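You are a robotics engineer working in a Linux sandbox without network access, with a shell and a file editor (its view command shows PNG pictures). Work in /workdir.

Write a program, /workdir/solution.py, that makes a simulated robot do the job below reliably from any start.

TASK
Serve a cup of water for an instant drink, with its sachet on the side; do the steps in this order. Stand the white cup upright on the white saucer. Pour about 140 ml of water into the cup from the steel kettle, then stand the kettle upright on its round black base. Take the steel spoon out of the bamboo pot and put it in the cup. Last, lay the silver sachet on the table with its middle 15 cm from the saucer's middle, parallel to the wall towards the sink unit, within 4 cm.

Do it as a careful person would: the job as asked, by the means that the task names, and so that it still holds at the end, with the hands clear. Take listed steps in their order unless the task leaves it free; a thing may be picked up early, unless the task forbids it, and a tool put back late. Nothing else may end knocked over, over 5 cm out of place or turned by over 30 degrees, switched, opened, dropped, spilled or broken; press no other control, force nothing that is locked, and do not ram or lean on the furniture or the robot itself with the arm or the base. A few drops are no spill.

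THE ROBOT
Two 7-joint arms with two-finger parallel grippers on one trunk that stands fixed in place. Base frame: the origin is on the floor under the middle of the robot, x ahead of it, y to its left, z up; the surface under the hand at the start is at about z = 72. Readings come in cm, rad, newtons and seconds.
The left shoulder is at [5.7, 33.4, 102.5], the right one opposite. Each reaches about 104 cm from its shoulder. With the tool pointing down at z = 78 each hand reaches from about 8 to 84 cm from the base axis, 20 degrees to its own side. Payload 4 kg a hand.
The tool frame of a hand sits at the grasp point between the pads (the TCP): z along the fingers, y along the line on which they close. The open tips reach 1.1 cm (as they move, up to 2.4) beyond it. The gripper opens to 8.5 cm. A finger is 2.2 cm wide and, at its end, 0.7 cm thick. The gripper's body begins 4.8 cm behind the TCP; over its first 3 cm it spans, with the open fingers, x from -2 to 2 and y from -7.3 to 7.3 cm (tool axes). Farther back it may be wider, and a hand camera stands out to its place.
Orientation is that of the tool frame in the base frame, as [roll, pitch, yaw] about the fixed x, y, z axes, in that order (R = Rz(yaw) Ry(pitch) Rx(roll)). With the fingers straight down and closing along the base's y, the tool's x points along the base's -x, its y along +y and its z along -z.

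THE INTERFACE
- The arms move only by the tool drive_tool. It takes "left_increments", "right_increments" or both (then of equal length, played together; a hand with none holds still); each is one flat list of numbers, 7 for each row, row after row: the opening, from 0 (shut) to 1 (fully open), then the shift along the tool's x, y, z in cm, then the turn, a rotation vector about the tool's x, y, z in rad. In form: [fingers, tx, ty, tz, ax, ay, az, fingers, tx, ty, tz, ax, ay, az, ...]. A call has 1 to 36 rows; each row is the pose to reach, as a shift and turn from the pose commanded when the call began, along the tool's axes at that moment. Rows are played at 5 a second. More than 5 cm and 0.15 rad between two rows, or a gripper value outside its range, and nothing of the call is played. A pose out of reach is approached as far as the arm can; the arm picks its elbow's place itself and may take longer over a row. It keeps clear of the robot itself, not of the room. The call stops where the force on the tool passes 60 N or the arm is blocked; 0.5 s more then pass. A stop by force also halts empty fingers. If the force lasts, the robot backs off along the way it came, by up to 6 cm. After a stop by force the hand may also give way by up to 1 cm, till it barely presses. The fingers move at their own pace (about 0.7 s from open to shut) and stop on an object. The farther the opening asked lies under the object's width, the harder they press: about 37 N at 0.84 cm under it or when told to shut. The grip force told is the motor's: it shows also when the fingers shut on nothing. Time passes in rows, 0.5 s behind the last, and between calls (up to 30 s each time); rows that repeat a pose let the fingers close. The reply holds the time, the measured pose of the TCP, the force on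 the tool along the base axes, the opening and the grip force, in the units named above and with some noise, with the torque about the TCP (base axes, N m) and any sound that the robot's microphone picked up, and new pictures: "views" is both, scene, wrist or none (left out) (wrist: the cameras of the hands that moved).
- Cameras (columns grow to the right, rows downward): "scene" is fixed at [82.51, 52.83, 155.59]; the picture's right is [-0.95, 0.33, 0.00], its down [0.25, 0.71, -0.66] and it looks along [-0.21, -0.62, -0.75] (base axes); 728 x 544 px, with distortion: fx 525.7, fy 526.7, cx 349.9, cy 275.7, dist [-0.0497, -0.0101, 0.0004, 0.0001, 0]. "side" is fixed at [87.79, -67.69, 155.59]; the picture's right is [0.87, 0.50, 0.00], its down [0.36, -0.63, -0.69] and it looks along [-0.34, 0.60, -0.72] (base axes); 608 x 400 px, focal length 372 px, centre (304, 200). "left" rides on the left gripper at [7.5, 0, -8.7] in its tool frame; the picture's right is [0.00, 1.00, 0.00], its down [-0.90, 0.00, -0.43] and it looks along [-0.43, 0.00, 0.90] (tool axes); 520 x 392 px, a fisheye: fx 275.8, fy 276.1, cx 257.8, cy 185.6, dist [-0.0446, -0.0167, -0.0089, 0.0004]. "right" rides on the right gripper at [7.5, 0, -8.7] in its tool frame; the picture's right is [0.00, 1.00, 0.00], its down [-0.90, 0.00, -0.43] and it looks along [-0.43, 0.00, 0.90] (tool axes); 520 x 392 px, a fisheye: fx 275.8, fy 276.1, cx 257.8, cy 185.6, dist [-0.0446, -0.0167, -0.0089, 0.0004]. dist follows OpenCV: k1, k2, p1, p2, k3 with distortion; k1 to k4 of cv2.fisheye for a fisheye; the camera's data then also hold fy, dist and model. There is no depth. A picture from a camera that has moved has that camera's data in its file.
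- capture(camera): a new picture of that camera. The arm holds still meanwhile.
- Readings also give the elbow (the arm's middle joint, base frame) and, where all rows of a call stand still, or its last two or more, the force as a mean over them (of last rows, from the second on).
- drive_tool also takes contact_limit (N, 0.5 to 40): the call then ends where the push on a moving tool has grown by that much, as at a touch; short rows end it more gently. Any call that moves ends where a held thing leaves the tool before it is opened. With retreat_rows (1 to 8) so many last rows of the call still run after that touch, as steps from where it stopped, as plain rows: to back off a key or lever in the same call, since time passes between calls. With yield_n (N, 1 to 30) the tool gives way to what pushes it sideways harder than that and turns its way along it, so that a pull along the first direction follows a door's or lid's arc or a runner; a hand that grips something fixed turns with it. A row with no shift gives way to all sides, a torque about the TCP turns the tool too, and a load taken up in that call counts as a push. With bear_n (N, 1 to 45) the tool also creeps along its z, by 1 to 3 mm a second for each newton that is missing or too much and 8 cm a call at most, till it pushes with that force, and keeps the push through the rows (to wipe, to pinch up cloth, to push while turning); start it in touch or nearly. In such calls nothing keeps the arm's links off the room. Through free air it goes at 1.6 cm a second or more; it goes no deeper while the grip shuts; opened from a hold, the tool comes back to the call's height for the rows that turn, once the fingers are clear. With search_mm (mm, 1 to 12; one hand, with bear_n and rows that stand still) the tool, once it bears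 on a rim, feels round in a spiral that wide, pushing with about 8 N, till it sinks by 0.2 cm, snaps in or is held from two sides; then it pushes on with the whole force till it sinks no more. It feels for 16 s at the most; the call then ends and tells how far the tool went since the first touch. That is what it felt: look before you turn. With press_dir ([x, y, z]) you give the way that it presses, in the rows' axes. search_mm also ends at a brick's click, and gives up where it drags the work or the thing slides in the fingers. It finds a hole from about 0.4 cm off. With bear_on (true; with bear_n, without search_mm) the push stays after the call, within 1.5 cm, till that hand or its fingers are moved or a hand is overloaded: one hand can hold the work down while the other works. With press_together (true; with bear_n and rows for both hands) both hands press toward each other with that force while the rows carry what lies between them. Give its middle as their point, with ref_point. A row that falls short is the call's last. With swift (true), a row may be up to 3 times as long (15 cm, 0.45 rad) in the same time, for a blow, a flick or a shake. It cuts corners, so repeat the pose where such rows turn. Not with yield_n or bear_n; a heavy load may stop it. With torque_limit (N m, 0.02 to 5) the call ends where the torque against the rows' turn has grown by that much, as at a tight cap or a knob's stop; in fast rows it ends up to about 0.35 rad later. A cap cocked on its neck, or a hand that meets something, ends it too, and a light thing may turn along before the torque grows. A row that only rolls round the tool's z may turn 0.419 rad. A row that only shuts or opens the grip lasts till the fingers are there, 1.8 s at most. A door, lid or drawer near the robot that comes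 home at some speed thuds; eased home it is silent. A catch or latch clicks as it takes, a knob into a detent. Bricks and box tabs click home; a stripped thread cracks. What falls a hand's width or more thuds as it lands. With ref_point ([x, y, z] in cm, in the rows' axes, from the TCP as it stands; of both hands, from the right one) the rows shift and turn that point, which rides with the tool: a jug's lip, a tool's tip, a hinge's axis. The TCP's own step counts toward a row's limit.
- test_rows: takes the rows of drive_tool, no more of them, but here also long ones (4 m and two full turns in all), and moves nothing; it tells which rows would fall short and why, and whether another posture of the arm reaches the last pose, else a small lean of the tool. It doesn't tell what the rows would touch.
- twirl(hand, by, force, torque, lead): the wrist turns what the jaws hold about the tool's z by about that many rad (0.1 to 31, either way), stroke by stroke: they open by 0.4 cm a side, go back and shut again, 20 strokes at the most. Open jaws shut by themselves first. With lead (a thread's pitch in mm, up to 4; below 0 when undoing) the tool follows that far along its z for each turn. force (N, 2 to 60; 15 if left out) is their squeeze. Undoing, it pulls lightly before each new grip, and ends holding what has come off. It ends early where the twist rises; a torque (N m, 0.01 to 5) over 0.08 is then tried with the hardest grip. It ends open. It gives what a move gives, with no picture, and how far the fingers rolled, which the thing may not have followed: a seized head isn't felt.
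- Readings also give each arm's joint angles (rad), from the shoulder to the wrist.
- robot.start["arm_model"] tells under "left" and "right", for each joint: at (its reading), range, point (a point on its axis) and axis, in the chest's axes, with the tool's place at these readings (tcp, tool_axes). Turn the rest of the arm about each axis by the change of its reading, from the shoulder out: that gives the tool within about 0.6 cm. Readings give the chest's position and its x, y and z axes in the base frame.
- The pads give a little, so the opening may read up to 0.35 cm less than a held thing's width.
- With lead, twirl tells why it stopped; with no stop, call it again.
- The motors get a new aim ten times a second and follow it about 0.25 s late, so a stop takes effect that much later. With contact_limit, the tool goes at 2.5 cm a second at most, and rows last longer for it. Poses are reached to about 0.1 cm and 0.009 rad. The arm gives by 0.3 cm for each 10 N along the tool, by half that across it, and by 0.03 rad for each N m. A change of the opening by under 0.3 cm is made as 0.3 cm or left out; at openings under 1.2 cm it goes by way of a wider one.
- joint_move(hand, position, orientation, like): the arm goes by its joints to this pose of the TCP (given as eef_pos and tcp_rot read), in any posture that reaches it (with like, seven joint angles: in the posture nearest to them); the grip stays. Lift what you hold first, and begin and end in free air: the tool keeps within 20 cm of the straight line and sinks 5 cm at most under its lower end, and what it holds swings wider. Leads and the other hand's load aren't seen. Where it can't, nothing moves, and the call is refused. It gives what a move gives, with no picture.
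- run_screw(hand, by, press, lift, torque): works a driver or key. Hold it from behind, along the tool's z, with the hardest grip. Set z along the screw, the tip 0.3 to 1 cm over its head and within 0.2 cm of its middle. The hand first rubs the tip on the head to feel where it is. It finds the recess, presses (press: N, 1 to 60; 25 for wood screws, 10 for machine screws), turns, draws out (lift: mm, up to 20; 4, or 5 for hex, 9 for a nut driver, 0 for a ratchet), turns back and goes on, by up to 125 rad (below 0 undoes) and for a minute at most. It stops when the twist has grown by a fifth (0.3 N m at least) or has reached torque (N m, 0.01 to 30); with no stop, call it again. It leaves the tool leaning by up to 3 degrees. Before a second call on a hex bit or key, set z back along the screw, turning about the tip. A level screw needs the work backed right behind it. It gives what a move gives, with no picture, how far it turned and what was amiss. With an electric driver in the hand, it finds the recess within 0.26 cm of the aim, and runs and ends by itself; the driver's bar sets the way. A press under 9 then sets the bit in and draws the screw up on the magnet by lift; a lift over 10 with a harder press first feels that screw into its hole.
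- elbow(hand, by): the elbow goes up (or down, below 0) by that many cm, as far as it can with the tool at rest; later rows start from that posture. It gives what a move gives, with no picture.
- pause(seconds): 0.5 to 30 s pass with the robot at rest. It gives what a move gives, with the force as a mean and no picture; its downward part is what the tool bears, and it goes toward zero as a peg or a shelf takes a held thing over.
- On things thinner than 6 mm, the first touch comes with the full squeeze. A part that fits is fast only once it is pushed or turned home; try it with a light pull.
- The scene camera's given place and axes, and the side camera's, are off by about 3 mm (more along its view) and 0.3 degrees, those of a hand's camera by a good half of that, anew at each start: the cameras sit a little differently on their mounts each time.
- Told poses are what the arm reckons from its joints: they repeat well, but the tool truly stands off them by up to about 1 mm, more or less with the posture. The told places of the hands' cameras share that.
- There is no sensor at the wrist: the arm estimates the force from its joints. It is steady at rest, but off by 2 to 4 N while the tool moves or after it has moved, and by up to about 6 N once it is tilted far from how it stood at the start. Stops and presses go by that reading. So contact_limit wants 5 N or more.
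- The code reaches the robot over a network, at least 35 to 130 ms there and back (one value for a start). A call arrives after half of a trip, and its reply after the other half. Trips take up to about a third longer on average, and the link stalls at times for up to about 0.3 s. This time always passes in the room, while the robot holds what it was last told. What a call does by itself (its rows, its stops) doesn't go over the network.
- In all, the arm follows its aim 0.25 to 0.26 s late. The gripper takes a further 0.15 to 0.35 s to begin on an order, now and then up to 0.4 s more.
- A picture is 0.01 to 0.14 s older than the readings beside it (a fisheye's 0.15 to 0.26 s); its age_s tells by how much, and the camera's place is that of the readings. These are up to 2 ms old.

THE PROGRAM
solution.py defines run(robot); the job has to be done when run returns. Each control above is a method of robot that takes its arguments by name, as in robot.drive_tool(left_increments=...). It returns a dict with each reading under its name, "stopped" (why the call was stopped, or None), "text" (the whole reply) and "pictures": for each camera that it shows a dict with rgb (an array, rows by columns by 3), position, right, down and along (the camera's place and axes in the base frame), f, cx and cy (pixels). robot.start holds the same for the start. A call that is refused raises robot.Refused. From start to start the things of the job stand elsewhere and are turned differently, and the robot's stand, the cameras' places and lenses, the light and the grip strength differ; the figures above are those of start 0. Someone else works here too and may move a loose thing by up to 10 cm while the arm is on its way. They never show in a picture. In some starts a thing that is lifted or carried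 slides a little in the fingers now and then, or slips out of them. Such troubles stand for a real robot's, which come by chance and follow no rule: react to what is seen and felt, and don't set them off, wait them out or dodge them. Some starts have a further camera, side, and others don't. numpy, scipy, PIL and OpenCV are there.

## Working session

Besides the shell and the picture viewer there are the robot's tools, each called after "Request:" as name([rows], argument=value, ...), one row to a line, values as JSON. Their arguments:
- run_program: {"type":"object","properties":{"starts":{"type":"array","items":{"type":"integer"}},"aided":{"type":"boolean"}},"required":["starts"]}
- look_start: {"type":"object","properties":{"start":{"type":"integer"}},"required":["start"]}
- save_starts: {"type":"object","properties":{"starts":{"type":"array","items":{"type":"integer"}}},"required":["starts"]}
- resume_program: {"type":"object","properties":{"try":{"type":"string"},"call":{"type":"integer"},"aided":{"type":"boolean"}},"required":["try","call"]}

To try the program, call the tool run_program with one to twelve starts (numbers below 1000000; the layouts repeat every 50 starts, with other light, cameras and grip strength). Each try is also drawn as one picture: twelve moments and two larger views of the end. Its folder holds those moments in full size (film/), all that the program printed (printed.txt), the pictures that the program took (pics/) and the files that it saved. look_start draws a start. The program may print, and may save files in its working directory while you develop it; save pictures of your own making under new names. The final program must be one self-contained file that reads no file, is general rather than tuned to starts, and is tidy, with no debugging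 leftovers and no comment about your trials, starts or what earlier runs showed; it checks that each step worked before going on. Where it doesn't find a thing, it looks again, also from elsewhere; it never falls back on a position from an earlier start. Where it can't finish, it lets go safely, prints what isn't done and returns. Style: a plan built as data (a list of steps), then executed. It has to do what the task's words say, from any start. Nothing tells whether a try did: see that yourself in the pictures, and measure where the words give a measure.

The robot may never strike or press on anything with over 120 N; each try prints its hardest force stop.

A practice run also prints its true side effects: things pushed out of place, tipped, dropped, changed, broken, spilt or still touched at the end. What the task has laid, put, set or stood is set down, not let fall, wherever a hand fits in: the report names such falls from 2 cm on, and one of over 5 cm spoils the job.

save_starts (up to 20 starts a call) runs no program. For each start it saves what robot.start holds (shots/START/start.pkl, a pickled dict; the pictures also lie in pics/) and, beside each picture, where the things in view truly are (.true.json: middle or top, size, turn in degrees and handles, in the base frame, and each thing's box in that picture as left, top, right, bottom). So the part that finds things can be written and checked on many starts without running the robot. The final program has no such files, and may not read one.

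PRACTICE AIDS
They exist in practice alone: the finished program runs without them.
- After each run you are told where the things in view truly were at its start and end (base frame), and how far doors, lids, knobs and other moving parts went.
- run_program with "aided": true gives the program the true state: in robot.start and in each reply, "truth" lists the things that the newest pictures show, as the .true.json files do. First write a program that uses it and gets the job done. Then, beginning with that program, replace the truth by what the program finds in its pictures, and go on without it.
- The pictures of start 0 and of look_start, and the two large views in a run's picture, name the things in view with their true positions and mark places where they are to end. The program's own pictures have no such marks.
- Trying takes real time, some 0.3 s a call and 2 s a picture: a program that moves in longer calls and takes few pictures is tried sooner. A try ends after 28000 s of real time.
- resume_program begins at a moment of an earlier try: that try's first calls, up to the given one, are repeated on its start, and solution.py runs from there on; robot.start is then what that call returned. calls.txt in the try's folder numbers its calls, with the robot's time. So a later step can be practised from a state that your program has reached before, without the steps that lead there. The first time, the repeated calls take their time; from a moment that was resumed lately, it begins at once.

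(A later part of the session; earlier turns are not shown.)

```bash
cd /workdir; head -c 29000 src/d_job.py
```

```text
# ---------------------------------------------------------------- the room

# Upright cylinders round each thing: (offset along its x, radius, height). The mug's include the bottles behind it.
SHAPES = {'cup': [(0, 4.9, 6.2), (6.2, 1.4, 5.8)], 'saucer': [(0, 7.5, 1.9)], 'base': [(0, 9.6, 2.0)],
          'kettle': [(0, 8.3, 3), (0, 7.8, 12), (0, 6.8, 22.3), (-7, 1.6, 20.3), (8.5, 1.8, 22.3), (11, 1.8, 22.3),
                     (13.5, 1.7, 19.5)],
          'pot': [(0, 4.3, 10.2)], 'mug': [(0, 6.5, 9.8), (13, 4.5, TALLEST)], 'sachet': [(0, 4.8, 1.3)],
          'leaning spoon': [(5, 2.4, 16)], 'spoon': [(6, 2.8, 1.5), (-6, 2.8, 1.5)],
          'stirring spoon': [(6, 1.5, 8.5), (8.5, 1.5, 10), (11, 1.5, 12)]}


def on_table(place, height=0.0):
    return np.array([place[0], place[1], TABLE + height])


def pose_of(thing):
    return thing.place, turn(thing.heading * UP)


class Room:
    """Where the things are believed to be. Until they are known, the floor lies above the tallest of them."""

    def __init__(self):
        self.things = {}
        self.edge, self.wall, self.floor = 20.0, 90.0, TABLE + TALLEST

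    def posts(self, name):
        place, heading = self.things[name]
        return [(*(place + out * toward(heading))[:2], radius, place[2] + top) for out, radius, top in SHAPES[name]]

    def gap(self, centres, radii, but=()):
        """The least gap from each set of balls to the wall, its shelf and the things not named in but."""
        to_wall = self.wall - centres[..., 0]
        to_shelf = np.maximum(to_wall - SHELF[0], SHELF[1] - centres[..., 2])
        gap = (np.minimum(to_wall, to_shelf) - radii).min(1)
        posts = [post for name in self.things if name not in but for post in self.posts(name)]
        return np.minimum(gap, gap_to(posts, centres, radii)) if posts else gap

    def passage(self, balls, poses, but):
        """What it costs to carry a thing made of these balls through the poses: more the nearer it passes others."""
        fine = [pose for a, b in zip(poses, poses[1:]) for pose in between(a, b, 10)]
        centres = np.array([place + balls[:, :3] @ rot.T for place, rot in fine])
        gap = min(self.gap(centres, balls[:, 3], but).min(), gap_to(STAND, centres, balls[:, 3]).min())
        return 2 * max(0, 3 - gap) ** 2 if gap > -1 else np.inf

    def places(self, step, inset=2):
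        x, y = np.meshgrid(np.arange(self.edge + inset, self.wall - inset, step), np.arange(-55, 60, step))
        return np.c_[x.ravel(), y.ravel(), np.full(x.size, TABLE)]

    def free_places(self, radius, near, but=()):
        """Places in easy reach with about this much room round them, the roomy ones close to near first."""
        places = self.places(5, radius - 2)
        gap = self.gap(places[:, None], np.array([radius]), but)
        cost = np.linalg.norm(places - near, axis=1) + 8 * np.maximum(0, -gap)
        return [places[i] for i in np.argsort(cost) if gap[i] > -4 and places[i, 0] < 73 and abs(places[i, 1]) < 50]

    def hide(self, picture, names):
        """Keep these things from being taken for another one. What lies on the base stays in view."""
        angles = np.arange(12) * 30 * DEG
        for name in names:
            foot = self.things[name].place[2] if 'spoon' not in name else None
            for x, y, radius, top in self.posts(name):
                points = ring(np.array([x, y, 0]), [radius + 0.3], [foot or top - 3, top], angles)
                picture.hide(points.reshape(-1, 3), ['black', 'dark', 'grey'] if name == 'base' else None)


# ---------------------------------------------------------------- holds and views

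def pinch(point, lean, flip, opening, beyond):
    """The tool's pose in a thing's frame when it closes along y on the point, with the fingers' ends beyond it.

    It comes from above with the wrist leant toward x. The camera is on that side, or on the other with flip.
    """
    rot = frame(-UP * np.cos(lean) - toward(0) * np.sin(lean), toward(np.pi * flip))
    return backed((np.array(point, float), rot), fingertip(opening) - beyond)


def above(pose, height=10.0):
    """A pose over this one and a little back along the fingers, so that an outstretched arm can reach it too."""
    return backed(raised(pose, 0.7 * height), 0.3 * height)


def effort(path):
    """What it costs to carry a thing through these poses: a short, low way with little turning is best."""
    return sum(0.04 * np.linalg.norm(b[0] - a[0]) + 0.7 * np.linalg.norm(turn_vector(a[1].T @ b[1]))
               for a, b in zip(path, path[1:]))


def viewing(eye, target, up):
    """The tool's pose when its camera sees the target from eye, clear of the fingers, with up at the picture's top."""
    return compose((eye, frame(target - eye, up) @ turn([0, -0.15, 0])), inverse(CAMERA))


def views_of(target, distance, slants):
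    """Ways to a view of the target, the cheapest from straight above."""
    return [Way(6 * slant, [viewing(target + distance * (UP * np.cos(slant) + toward(side) * np.sin(slant)),
                                    target, up * toward(side))])
            for slant in slants for side in np.arange(0, 360, 30) * DEG for up in (1, -1)]


# The kettle's frame has its origin in the middle of the foot, x toward the handle and z up.
SPOUT, TOE = np.array([-8.3, 0.0, 19.8]), np.array([-8.0, 0.0, 0.0])
KETTLE_BALLS = np.array([[0, 0, 8.3, 7.9], [0, 0, 15, 7], [-7, 0, 19, 1.8], [10, 0, 19.5, 2.8], [13.5, 0, 14, 2]]
                        + [[*(6.0 * toward(a) + 2.2 * UP), 2.3] for a in np.arange(8) * 45 * DEG])
LANDING_TILT, CARRY_TILT, HANGING, STEEPEST = np.array([7, 15, 53, 86]) * DEG
POUR_HEADINGS = np.arange(130, 271, 10) * DEG
CROOK = np.array([12.15, 0.0, 16.05])
WEDGE, PINCH, HANDLE_WIDTH = 25 * DEG, 97 * DEG, 2.4
ROLLS, ROLL_OPENINGS = np.array([32, 35, 50, 65, 80, 100]) * DEG, [OPEN, 8.0, 6.2, 5.0, 4.2, 3.5]


def kettle_pose(place, heading, tilt=0.0, point=np.zeros(3)):
    """The kettle's pose with this point of it at place, tipped toward its spout by tilt."""
    rot = turn(heading * UP) @ turn([0, -tilt, 0])
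    return place - rot @ point, rot


def handle_hold(roll=WEDGE, opening=OPEN):
    """The tool's pose in the kettle's frame when it comes from the side, one finger's edge at the loop's CROOK.

    At the roll WEDGE the other finger of the wide-open hand is under the handle's lower bend: the weight wedges the
    handle between the two as in a spanner, so no squeeze is needed. At the roll PINCH the pads lie flat on the handle.
    """
    rot = turn([0, -roll, 0]) @ frame([0, -1, 0], toward(0))
    return CROOK + rot @ [-1.1, -opening / 2, 1.9 - fingertip(opening)], rot


def lift_path(kettle, tilt=CARRY_TILT):
    """The hand's poses from above the table into the wedged hold, and on until the kettle is in the air."""
    standing, hold = pose_of(kettle), handle_hold()
    loose = np.array([13.4, hold[0][1], 11.6]), handle_hold(45 * DEG)[1]
    tipped = compose(kettle_pose(standing[0] + standing[1] @ TOE, kettle.heading, tilt, TOE), hold)
    beside = compose(standing, backed(loose, 6.5))
    return [raised(backed(beside, 3), 14), beside, compose(standing, loose), compose(standing, hold),
            tipped, raised(tipped, 11)]


def pouring(cup, heading, tilt):
    """The kettle's pose at this tilt, with its spout over the cup and its foot clear of the table."""
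    early = np.clip((45 * DEG - tilt) / (30 * DEG), 0, 1)
    spout = on_table(cup + (2.5 + 4 * early) * toward(heading), max(10, SPOUT[2] * np.cos(tilt) + 2.5 + 6 * early))
    return kettle_pose(spout, heading, tilt, SPOUT)


def pour_path(cup, heading):
    """The hand's poses from the kettle's arrival at the cup to its steepest tilt."""
    wedged, pinched = handle_hold(), handle_hold(PINCH, HANDLE_WIDTH)
    return ([compose(pouring(cup, heading, tilt), wedged) for tilt in (CARRY_TILT, 30 * DEG, HANGING)]
            + [compose(pouring(cup, heading, tilt), pinched) for tilt in (HANGING, STEEPEST)])


# The spoon's frame has its origin under its middle as it lies hollow side up, and x toward the bowl.
SPOON_BALLS = np.array([[x, 0, 0.7, 0.7] for x in (-8, -4, 0)] + [[6, 0, 0.7, 2]])
SPOON_IN_POT = np.array([1.1, 0, 8.27]), frame([0.848, 0, -0.53], UP)
SPOON_LYING = np.array([0, 0, -0.6]), turn([0, -6 * DEG, 0])  # with the handle's end down on the table
SPOON_IN_CUP = np.array([4.7, 0, 6.4]), frame([-0.574, 0, 0.819], -toward(0))
CUP_BALLS = np.array([[0, 0, 4, 4.8], [6, 0, 4.5, 1.5]])
SACHET_BALLS = np.array([[0, 0, 0.5, 0.5]] + [[x, y, 0.5, 0.5] for x in (-3, 3) for y in (-3.8, 3.8)])
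SACHET_WIDTH, SACHET_CORE, DRAG_OPENING = 6.5, 5.4, 1.8  # its soft seams give way as far as the core
LEANS = [(lean * DEG, flip) for lean, flip in ((0, 0), (11, 0), (22, 0), (33, 0), (0, 1), (11, 1), (22, 1), (36, 1), (50, 1), (62, 1))]
SAUCER_WELL, BASE_TOP = 0.5, 1.6
CUP_SWING = 0.6  # how far the cup's foot swings toward fingers that pinch its sloping wall


# ---------------------------------------------------------------- the job

WATER = 140  # ml
SACHET_ASIDE = np.array([0.0, -15.0, 0.0])  # along the wall, to the robot's right, where the sink unit is
LOOKOUTS = ([46.0, 22.0, 122.0], [40.0, 12.0, 124.0], [54.0, 30.0, 120.0])


class Job:
    """The actions that the job is made of, and the checks that they worked."""

    def __init__(self, robot):
        self.room, readings = Room(), dict(robot.start)
        self.things = self.room.things
        self.left, self.right = (Hand(robot, name, readings, self.room) for name in ('left', 'right'))
        self.left.other, self.right.other = self.right, self.left
        self.hold = None  # the right hand's pose in the kettle's frame, while it bears the kettle
        self.stood = self.beside_base = None  # where the kettle was last lifted, and where it last stood on the table
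        self.doubted = {look: [] for look in LOOKS}

    def use(self, hand):
        """The hand, once the other one is out of its way."""
        hand.other.go_home()
        return hand

    def let_go(self):
        if self.hold:
            self.set_kettle_down([self.stood])
        self.left.let_go()
        self.right.let_go()

    def withdraw(self):
        self.left.go_home()
        self.right.go_home()

    # finding things

    def overview(self, eye):
        """Pictures of the near and the far part of the table from each hand; eye is where the left camera goes."""
        pictures = []
        for hand, side in ((self.left, 1), (self.right, -1)):
            place = np.multiply(eye, [1, side, 1])
            self.use(hand).asked = OPEN
            for slant in (0.1, 0.6):
                hand.begin([Way(0, [viewing(place, place - UP + np.tan(slant) * toward(0), -toward(0))])])
                pictures.append(hand.look())
        return pictures

    def seek(self, pictures, name):
        for picture in pictures:
            self.room.hide(picture, [other for other in self.things if other != name])
        thing, score = search(pictures, name, self.room.places(1.3))
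        if score > 0.45:
            self.things[name] = thing

    def sight(self, picture, name, reach=12, least=0.55):
        """Find the thing near where it is believed to be. Returns how far off that was, or infinity."""
        place = self.things[name].place
        self.room.hide(picture, [other for other, thing in self.things.items() if apart(thing.place, place) > 6])
        thing, score = search([picture], name, place + spread(np.arange(-reach, reach + 0.1, min(1, reach / 2)), [0])[0])
        if score < least:
            return np.inf
        self.things[name] = thing
        return apart(thing.place, place)

    def close_up(self, hand, name, **doubt):
        """Look at the thing from close above, and if need be from aside. True once it is seen where it should be."""
        for slants in ((0, 0.25, 0.5, 0.75), (0.35, 0.6, 0.85)):
            self.use(hand).asked = OPEN
            hand.begin(views_of(self.things[name].place + min(21, max(top for *_, top in SHAPES[name])) * UP, 24, slants))
            if self.sight(hand.look(), name, **doubt) < 3:
                return True
        return False

    def measure(self, hand, name):
        """The thing as it stands now. If it isn't where it was, look over the table again, from other places."""
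        for eye in (None, *LOOKOUTS[1:]):
            if eye:
                self.seek(self.overview(eye), name)
            if name in self.things and self.close_up(hand, name):
                return self.things[name]
        raise Trouble(f'the {name} is not to be found')

    def confirm(self, hand, name, look=None, least=0.5):
        """A last look before the grip, unless it cast doubt on this very place and the thing was found there again."""
        place, heading = self.things[name]
        if any(apart(place, doubted) < 0.8 for doubted in self.doubted[look or name]):
            return
        shifts, angles = spread(np.linspace(-0.6, 0.6, 5), [heading])
        if hand.look().match(LOOKS[look or name], place + shifts, angles, 0.6).max() < least:
            self.doubted[look or name].append(place)
            raise Trouble(f'the {name} seems to have moved')

    def survey(self):
        pictures = self.overview(LOOKOUTS[0])
        self.room.edge, self.room.wall = table_span(pictures)
        for name in ('mug', 'saucer', 'cup', 'kettle', 'base', 'pot', 'sachet'):
            self.seek(pictures, name)
        self.measure(self.right, 'kettle')
        self.room.floor = TABLE
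        for name in ('saucer', 'cup', 'base', 'sachet'):
            if name not in self.things:
                self.measure(self.right if name == 'base' else self.left, name)
        self.spoon_is_in_pot()

    def all_is_found(self):
        return all(name in self.things for name in ('saucer', 'cup', 'kettle', 'base', 'pot', 'leaning spoon', 'sachet'))

    # the cup

    def find_rim(self, picture):
        """Place the cup by its rim, which shows against the saucer too; False if that isn't in the picture."""
        place, heading = self.things['cup']
        rim, score = search([picture], 'rim', place + spread(np.arange(-4, 4.1, 0.25), [0])[0])
        if score < 0.27:
            return False
        self.things['cup'] = Thing(rim.place, heading)
        return True

    def looks_into_cup(self):
        """Pictures that show the cup's rim, from one slant after the other."""
        for slant in (0.72, 0.5, 0.85):
            self.use(self.left).asked = OPEN
            self.left.begin(views_of(self.things['cup'].place + 4 * UP, 24, [slant]))
            picture = self.left.look()
            if self.find_rim(picture):
                yield picture

    def cup_is_at_saucer(self):
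        """Look at the saucer, and at the cup if that was put there."""
        saucer = self.measure(self.left, 'saucer')
        return (apart(self.things['cup'].place, saucer.place) < 5
                and (self.find_rim(self.left.look()) or any(self.looks_into_cup())))

    def cup_to_saucer(self):
        hand = self.left
        if not self.cup_is_at_saucer():
            self.things['cup'] = Thing(on_table(self.things['cup'].place), self.things['cup'].heading)
            self.measure(hand, 'cup')
        cup, saucer, ways = self.things['cup'], self.things['saucer'], []
        for lift in (3, 18):
            there = pose_of(Thing(on_table(saucer.place, SAUCER_WELL), cup.heading))
            path = [pose_of(cup), raised(pose_of(cup), lift), raised(there, lift), raised(there, 6), there]
            cost = 0.1 * lift + self.room.passage(CUP_BALLS, path, ['cup', 'saucer'])
            for side, flip in product(np.arange(70, 291, 27.5) * DEG, (0, 1)):
                hold = compose(pose_of(Thing(np.zeros(3), side + np.pi / 2)), pinch([0, -4.45, 6], 0, flip, 0.7, 2.1))
                poses = [compose(pose, hold) for pose in [raised(path[0], 12)] + path]
                ways.append(Way(cost, poses, toward(cup.heading + side)))
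        way = hand.begin(ways, near=['cup', 'saucer'], opening=3.5)
        _, take, high, over, lookout, put = way.poses
        hand.follow([raised(take, 4)], 2, opening=3.5)
        hand.enclose(take)
        self.confirm(hand, 'cup', 'inside of the cup', least=0.3)
        hand.squeeze(0, 0.3, 1.4)
        hand.follow([high, over, lookout], 2.5)
        self.things['cup'] = Thing(on_table(saucer.place, SAUCER_WELL), cup.heading)
        if not 1.5 < self.sight(hand.look(), 'saucer', least=0.35) < np.inf:
            self.things['saucer'] = saucer
        put = put[0] + self.things['saucer'].place - saucer.place - CUP_SWING * way.label, put[1]
        hand.follow([raised(put, 3), raised(put, 1.8)], 2)
        hand.feel(raised(put, -1), 0.3)
        hand.release(3)
        self.things['cup'] = Thing(on_table(self.things['saucer'].place, SAUCER_WELL), cup.heading)
        hand.follow([raised(hand.aim, 3), raised(hand.aim, 12)], 2)

    def cup_is_on_saucer(self):
        return self.cup_is_at_saucer() and apart(self.things['cup'].place, self.things['saucer'].place) < 1.3

    # the kettle

    def turn_kettle(self):
        """Turn the kettle where it stands, by the top of its handle, until the right hand can take it from the side."""
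        hand = self.use(self.right)
        place, now = self.measure(hand, 'kettle')
        pivot = place - 1.5 * toward(now)

        def turned(by):
            return Thing(pivot + 1.5 * toward(now + by), now + by)

        goals = list(np.arange(120, 241, 10) * DEG) + [now] * int(abs(wrap(now - np.pi)) < 65 * DEG)
        ways = [Way(1.2 * abs(wrap(goal - 185 * DEG)) + 1.5 * (goal != now) + 0.3 * abs(wrap(goal - now)),
                    lift_path(turned(wrap(goal - now))) + pour_path(self.things['cup'].place, heading), wrap(goal - now))
                for goal in goals for heading in POUR_HEADINGS[1::2]]
        ranked = hand.rank(ways, taken='kettle')
        if not ranked:
            raise Trouble('the kettle is out of reach')
        if not ranked[0][1].label:
            return
        ways = []
        for order, by in enumerate(list(dict.fromkeys(way.label for _, way, _ in ranked if way.label))[:3]):
            for lean in np.array([-20, -10, 0, 12]) * DEG:
                for flip in (0, 1):
                    hold = pinch([10.3, 0, 19.7], lean, flip, 3.3, 2.2)
                    arc = [compose(pose_of(turned(part)), hold) for part in np.linspace(0, by, 13)]
                    ways.append(Way(order + abs(lean), [backed(arc[0], 11)] + arc + [backed(arc[-1], 11)], by))
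        way = hand.begin(ways, taken='kettle')
        hand.follow([backed(way.poses[1], 6)])
        self.confirm(hand, 'kettle', 'switch')
        hand.follow([backed(way.poses[1], 4)], opening=6.5)
        hand.enclose(way.poses[1])
        hand.squeeze(0, 2.4, 4)
        hand.follow(way.poses[2:-1], 2, 0.08)
        hand.release(6.5)
        hand.follow(way.poses[-1:])
        self.things['kettle'] = turned(way.label)

    def bear(self, rows):
        """Play rows with the kettle in the hand. It rests loosely there, which the robot may take for a loss."""
        while rows:
            stopped = self.right.drive(rows[:36])
            if stopped and 'left the tool' not in stopped:
                raise Trouble(f'right hand: {stopped}')
            row = int(stopped.split('row ')[1].split()[0]) if stopped else 36
            rows = rows[min(row, max(1, len(rows) - 1)) if stopped else 36:]

    def carry(self, poses, shift, angle):
        """Move the kettle through its poses in the present hold."""
        self.bear(self.right.rows([compose(pose, self.hold) for pose in poses], shift, angle))

    def change_hold(self, kettle, to_pinch):
        """Roll the hand about the finger that the balanced kettle hangs on, from the wedge to the pinch or back."""
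        rolls = np.linspace(WEDGE, PINCH, 22)
        openings = np.interp(rolls, ROLLS, ROLL_OPENINGS)
        holds = [(handle_hold(roll, opening), opening) for roll, opening in zip(rolls, openings)]
        holds += [(handle_hold(PINCH, max(opening, HANDLE_WIDTH)), opening) for opening in (3.2, 2.8, 2.4, 2, 1.6, 1.2, 0)]
        holds = holds if to_pinch else holds[::-1]
        self.bear([(compose(kettle, hold), opening) for hold, opening in holds])
        self.hold = holds[-1][0]

    def lift_kettle(self, onward):
        """Wedge the handle and lift the kettle, in a posture from which the arm can follow one of the paths onward."""
        hand = self.right
        self.stood = self.measure(hand, 'kettle')
        ways = [Way(0, lift_path(self.stood) + path) for path in onward]
        beside, inside, seated, tipped, lifted = hand.begin(ways, near=['base'], taken='kettle').poses[1:6]
        hand.enclose(beside)
        hand.enclose(inside)
        self.confirm(hand, 'kettle', 'handle')
        unloaded, self.hold = hand.read('force')[2], handle_hold()
        self.bear(hand.rows([seated], 1, 0.04))
        self.bear(hand.rows([tipped], 0.7, 0.03))
        self.bear(hand.rows([lifted], 1.5, 0.03))
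        del self.things['kettle']
        if unloaded - hand.read('force')[2] < 5:
            raise Trouble('the kettle did not come up with the hand')

    def set_kettle_down(self, spots):
        hand, to_kettle, ways = self.right, inverse(handle_hold()), []
        self.things.pop('kettle', None)
        for spot in spots:
            path = lift_path(spot, LANDING_TILT)[::-1]
            poses = [compose(pose, to_kettle) for pose in [hand.aim] + path[:2]]
            ways.append(Way(self.room.passage(KETTLE_BALLS, poses, ['base', 'saucer', 'sachet']), path, spot))
        way = hand.choose(ways, near=['base', 'sachet']) if len(ways) > 1 else ways[0]
        over, tipped, seated, inside, beside, clear = way.poses
        self.bear(hand.rows([over], 2.5, 0.06))
        self.bear(hand.rows([tipped], 1, 0.03))
        self.bear(hand.rows([seated], 0.7, 0.03))
        self.things['kettle'], self.hold = way.label, None
        self.bear(hand.rows([inside, beside], 1, 0.04))
        hand.follow([clear])

    def watch_cup(self, heading):
        """Bring the left camera to where it sees into the cup, beside the kettle."""
        cup, to_kettle = self.things['cup'].place, inverse(self.hold)
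        self.right.load = np.c_[KETTLE_BALLS[:, :3] @ to_kettle[1].T + to_kettle[0], KETTLE_BALLS[:, 3]]
        try:
            self.left.begin([Way(abs(abs(side) - 110 * DEG), [viewing(cup + 16 * toward(heading + side) + 22 * UP, cup + 4 * UP, UP)])
                             for side in np.r_[-170:-69:20, 70:171:20] * DEG])
        finally:
            self.right.load = np.zeros((0, 4))

    def fill(self, tilt_to):
        """Tip the kettle little by little until the camera sees enough water in the cup."""
        aimed_at, picture = self.things['cup'].place, self.left.look()
        if not self.find_rim(picture) or apart(self.things['cup'].place, aimed_at) > 1.5:
            raise Trouble('the cup is not under the spout')
        cup = self.things['cup'].place
        tilt, water = HANGING, water_in(picture, cup)
        while water < WATER - 15 and tilt < STEEPEST:
            tilt += DEG * (0.35 if water else 0.8)
            tilt_to(tilt)
            water = max(water, water_in(self.left.look(), cup))

    def pour(self):
        hand, cup = self.right, self.things['cup'].place
        self.lift_kettle([pour_path(cup, heading) for heading in POUR_HEADINGS[1::2]])
        tilts, lifted = [CARRY_TILT, 30 * DEG, 45 * DEG, HANGING], compose(hand.aim, inverse(self.hold))
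        ways = [Way(0.5 * abs(heading - 200 * DEG) + self.room.passage(
                    KETTLE_BALLS, [lifted] + [pouring(cup, heading, tilt) for tilt in tilts + [STEEPEST]],
                    ['cup', 'saucer', 'sachet']), pour_path(cup, heading), heading) for heading in POUR_HEADINGS]
        heading = hand.choose(ways, near=['cup', 'saucer']).label

        def tilt_to(*angles, pace=0.04):
            self.carry([pouring(cup, heading, angle) for angle in angles], 2, pace)

        tilt_to(*tilts[:2], pace=0.06)
        self.watch_cup(heading)
        tilt_to(*tilts[2:])
        self.change_hold(pouring(cup, heading, HANGING), True)
        try:
            self.fill(tilt_to)
        finally:
            tilt_to(HANGING)
            self.change_hold(pouring(cup, heading, HANGING), False)
            tilt_to(*tilts[2::-1], pace=0.05)
            self.left.go_home()
        self.set_kettle_down([self.stood])

    def cup_is_filled(self):
        return any(water_in(picture, self.things['cup'].place) > WATER - 25 for picture in self.looks_into_cup())

    def move_kettle(self, spots):
        self.lift_kettle([lift_path(spot, LANDING_TILT)[::-1] for spot in spots[::2]])
        self.set_kettle_down(spots)

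    def kettle_to_base(self):
        if apart(self.things['kettle'].place, self.things['base'].place) < 12:  # it sits askew, and hides the base
            self.move_kettle([self.beside_base])
        self.beside_base = self.things['kettle']
        base = on_table(self.measure(self.right, 'base').place, BASE_TOP)
        self.move_kettle([Thing(base, heading) for heading in np.arange(90, 231, 10) * DEG])

    def kettle_is_on_base(self):
        return apart(self.measure(self.right, 'kettle').place, self.things['base'].place) < 1.3

    # the spoon

    def spoon_is_in_pot(self):
        self.things['leaning spoon'] = self.measure(self.left, 'pot')
        if not self.close_up(self.left, 'leaning spoon', reach=1.5):
            del self.things['leaning spoon']
        return 'leaning spoon' in self.things

    def spoon_from_pot(self):
        """The spoon stands bowl up. Take it by the bowl and lay it flat, so that it can be taken by the handle."""
        if not self.spoon_is_in_pot():
            return
        hand, ways = self.left, []
        standing = compose(pose_of(self.things['leaning spoon']), SPOON_IN_POT)
        drawn = standing[0] + 11.5 * UP + 2.5 * toward(self.things['leaning spoon'].heading), standing[1]
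        places = self.room.free_places(13, self.things['pot'].place + [-14, 18, 0])[:4]
        for (order, place), heading, lift in product(enumerate(places), np.arange(0, 360, 45) * DEG, (8, 16)):
            lying = Thing(place, heading)
            flat = compose(pose_of(lying), SPOON_LYING)
            path = [standing, drawn, raised(flat, lift), flat]
            cost = 0.2 * order + effort(path) + self.room.passage(SPOON_BALLS, path[1:], ['leaning spoon'])
            for lean, flip in ((30 * DEG, 0), (42 * DEG, 0), (45 * DEG, 1), (60 * DEG, 1)):
                poses = [compose(pose, pinch([6, 0, 1.1], lean, flip, 3.6, 0.9)) for pose in path]
                ways.append(Way(cost + lean, [backed(poses[0], 7)] + poses, lying))
        way = hand.begin(ways, near=['pot'], taken='leaning spoon', opening=6.5)
        _, take, out, over, put = way.poses
        hand.follow([backed(take, 3)], opening=6.5)
        hand.enclose(take)
        hand.squeeze(0, 2.8, 4.2)
        del self.things['leaning spoon']
        hand.follow([out], 2.5)
        hand.follow([over, raised(put, 2.5)], 3.5, 0.14)
        hand.feel(put, 0.3)
        hand.release(5.5)
        self.things['spoon'] = way.label
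        hand.follow([raised(hand.aim, 10)])

    def spoon_to_cup(self):
        hand, ways = self.left, []
        self.things.pop('stirring spoon', None)
        self.cup_is_on_saucer()
        cup, lying = self.things['cup'], pose_of(self.measure(hand, 'spoon'))
        for heading, lift in product(cup.heading + np.arange(45, 316, 30) * DEG, (7, 15)):
            resting = compose(pose_of(Thing(cup.place, heading)), SPOON_IN_CUP)
            path = [lying, raised(lying, lift), raised(resting, 9), resting]
            end = cup.place + 11 * toward(heading)
            cost = effort(path) + self.room.passage(SPOON_BALLS, path[1:3], ['spoon']) + sum(
                0.3 * max(0, 20 - apart(end, place)) for place in (self.sachet_place, self.things['sachet'].place))
            for flip in (0, 1):
                poses = [compose(pose, pinch([-2.6, 0, 0], 0, flip, 1, 0)) for pose in path]
                ways.append(Way(cost, [raised(poses[0], 12)] + poses + [above(poses[-1])], heading))
        way = hand.begin(ways, near=['cup', 'saucer'], taken='spoon', opening=3)
        _, take, high, over, put, clear = way.poses
        hand.follow([raised(take, 7)])
        self.confirm(hand, 'spoon')
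        hand.follow([raised(take, 2)], opening=2.6)
        hand.follow([raised(take, 0.8)], 0.6)
        hand.feel(raised(take, -0.4), 0.12, 5)
        hand.squeeze(0, 0.25, 1.8)
        del self.things['spoon']
        hand.follow([high, over, raised(put, 4)], 3.5, 0.14)
        hand.feel(put, 0.4)
        hand.release(2.5)
        self.things['stirring spoon'] = Thing(cup.place, way.label)
        hand.follow([backed(hand.aim, 2), clear], 2)

    def spoon_is_in_cup(self):
        self.things.setdefault('stirring spoon', self.things['cup'])
        if n
```

```bash
cd /workdir; tail -c +29001 src/d_job.py
```

```text
ot self.close_up(self.left, 'stirring spoon', reach=1):
            del self.things['stirring spoon']
        return 'stirring spoon' in self.things

    # the sachet

    @property
    def sachet_place(self):
        return on_table(self.things['saucer'].place + SACHET_ASIDE)

    @property
    def sachet_hands(self):
        return [self.right, self.left][::1 if self.things['sachet'].place[1] < 5 else -1]

    def measure_sachet(self):
        return self.measure(self.sachet_hands[0], 'sachet')

    def ways_to_lay(self, sachet, places):
        """Ways to take the sachet by its long sides and lay it at one of the places."""
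        ways = []
        for (order, place), by in product(enumerate(places), np.array([0, -45, 45, -90, 90]) * DEG):
            lying = Thing(place, sachet.heading + by)
            paths = [[pose_of(sachet), raised(pose_of(sachet), lift), raised(pose_of(lying), lift), pose_of(lying)]
                     for lift in (5, 18)]
            costs = [self.room.passage(SACHET_BALLS, path[1:], ['sachet', 'base', 'saucer']) for path in paths]
            cost, path = (costs[0], paths[0]) if costs[0] < costs[1] + 1 else (costs[1] + 1, paths[1])
            for side, (lean, flip) in product((-np.pi / 2, np.pi / 2), LEANS):
                hold = pinch([0, 0, 0.15 + 1.1 * np.sin(lean)], lean, flip, SACHET_WIDTH, 0)
                poses = [compose(pose, compose(pose_of(Thing(np.zeros(3), side)), hold)) for pose in path]
                ways.append(Way(cost + 0.3 * order + 2 * lean,
                                [above(poses[0])] + poses + [above(poses[-1])], lying))
        return ways

    def ways_to_drag(self, sachet, goal):
        """Ways to draw the sachet toward the goal, with the fingertips on top of it."""
        ways = []
        for heading, length in product(np.arange(90, 271, 20) * DEG, (10, 20)):
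            drawn = Thing(sachet.place + length * toward(heading), sachet.heading)
            path = between(pose_of(sachet), pose_of(drawn), 3)
            cost = 0.4 * apart(drawn.place, goal) + 0.3 * self.room.passage(SACHET_BALLS, path, ['sachet', 'base'])
            for side, (lean, flip) in product(np.arange(120, 241, 20) * DEG, LEANS[-4:]):
                touch = pinch([0.8 - 1.1 * np.cos(lean), 0, 1 + 1.1 * np.sin(lean)], lean, flip, DRAG_OPENING, 0)
                first, last = (compose(pose_of(Thing(thing.place, side)), touch) for thing in (sachet, drawn))
                ways.append(Way(cost + lean, [above(first), first, last, above(last)], drawn))
        return ways

    def lay_sachet(self, hand, poses):
        _, take, high, over, put, clear = poses
        hand.follow([raised(take, 2)])
        hand.enclose(take)
        hand.squeeze(SACHET_CORE - 0.2, 4.5, 7.5)
        hand.follow([high, over, raised(put, 1.5)], 2.5)
        hand.feel(put, 0.3)
        hand.release(OPEN)
        hand.follow([clear])

    def drag_sachet(self, hand, poses):
        _, first, last, clear = poses
        hand.follow([raised(first, 1.6)], 1, opening=DRAG_OPENING)
        hand.feel(raised(first, -0.3), 0.15, 5)
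        hand.drive(hand.rows([(hand.aim[0] + last[0] - first[0], last[1])], 0.6, 0.1)[:36],
                   bear_n=6, press_dir=(-UP @ last[1]).tolist())
        hand.aim = hand.pose
        hand.follow([raised(hand.aim, 3), clear])

    def move_sachet(self, places):
        """Lay the sachet at one of the places. If neither hand can take it where it lies, drag it nearer instead."""
        sachet = self.things['sachet']
        for ways, move, room in (
                (self.ways_to_lay(sachet, places), self.lay_sachet, dict(taken='sachet')),
                (self.ways_to_drag(sachet, places[0]), self.drag_sachet,
                 dict(taken='sachet', near=['base'], opening=DRAG_OPENING))):
            for hand in self.sachet_hands:
                if self.use(hand).rank(ways, **room):
                    way = hand.begin(ways, **room)
                    hand.follow([above(way.poses[1], 6)], opening=OPEN)
                    self.confirm(hand, 'sachet')
                    move(hand, way.poses)
                    self.things['sachet'] = way.label
                    return
        raise Trouble('the sachet is out of reach')

    def clear_base(self):
        """A sachet on or by the base could not be reached once the kettle stands there: move it aside first."""
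        if not self.base_is_clear():
            places = self.room.free_places(12, self.things['sachet'].place + [-20, 12, 0], ['sachet'])
            taken = [(self.things['base'].place, 30), (self.sachet_place, 12), (self.things['kettle'].place, 24)]
            self.move_sachet([place for place in places if all(apart(place, at) > room for at, room in taken)][:6:2])

    def base_is_clear(self):
        return apart(self.measure_sachet().place, self.things['base'].place) > 25

    def sachet_to_place(self):
        self.measure_sachet()
        self.move_sachet([self.sachet_place])

    def sachet_is_in_place(self):
        return apart(self.measure_sachet().place, self.sachet_place) < 2


# ---------------------------------------------------------------- the plan

Step = namedtuple('Step', 'aim actions check tries')

PLAN = [
    Step('find the things', [Job.survey], Job.all_is_found, 2),
    Step('make room at the kettle\'s base', [Job.clear_base], Job.base_is_clear, 6),
    Step('stand the cup on the saucer', [Job.cup_to_saucer], Job.cup_is_on_saucer, 4),
    Step('pour the water into the cup', [Job.turn_kettle, Job.pour], Job.cup_is_filled, 4),
    Step('stand the kettle on its base', [Job.kettle_to_base], Job.kettle_is_on_base, 4),
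    Step('put the spoon in the cup', [Job.spoon_from_pot, Job.spoon_to_cup], Job.spoon_is_in_cup, 6),
    Step('lay the sachet beside the saucer', [Job.sachet_to_place], Job.sachet_is_in_place, 6),
]


def carry_out(job, step):
    """Try the step until its check passes. After trouble the hands let go, and the next try starts from a new look."""
    for _ in range(step.tries):
        try:
            for action in step.actions:
                action(job)
        except Trouble as trouble:
            print(f'Trouble while trying to {step.aim}: {trouble}.')
            job.let_go()
        try:
            if step.check(job):
                return True
        except Trouble as trouble:
            print(f'Could not check the step "{step.aim}": {trouble}.')
    return False


def run(robot):
    job, left = Job(robot), list(PLAN)
    try:
        while left and carry_out(job, left[0]):
            left.pop(0)
        job.withdraw()
    except Trouble as trouble:
        print(f'Stopped: {trouble}.')
    print('Not done: ' + '; '.join(step.aim for step in left) + '.' if left else 'The cup is served.')
```

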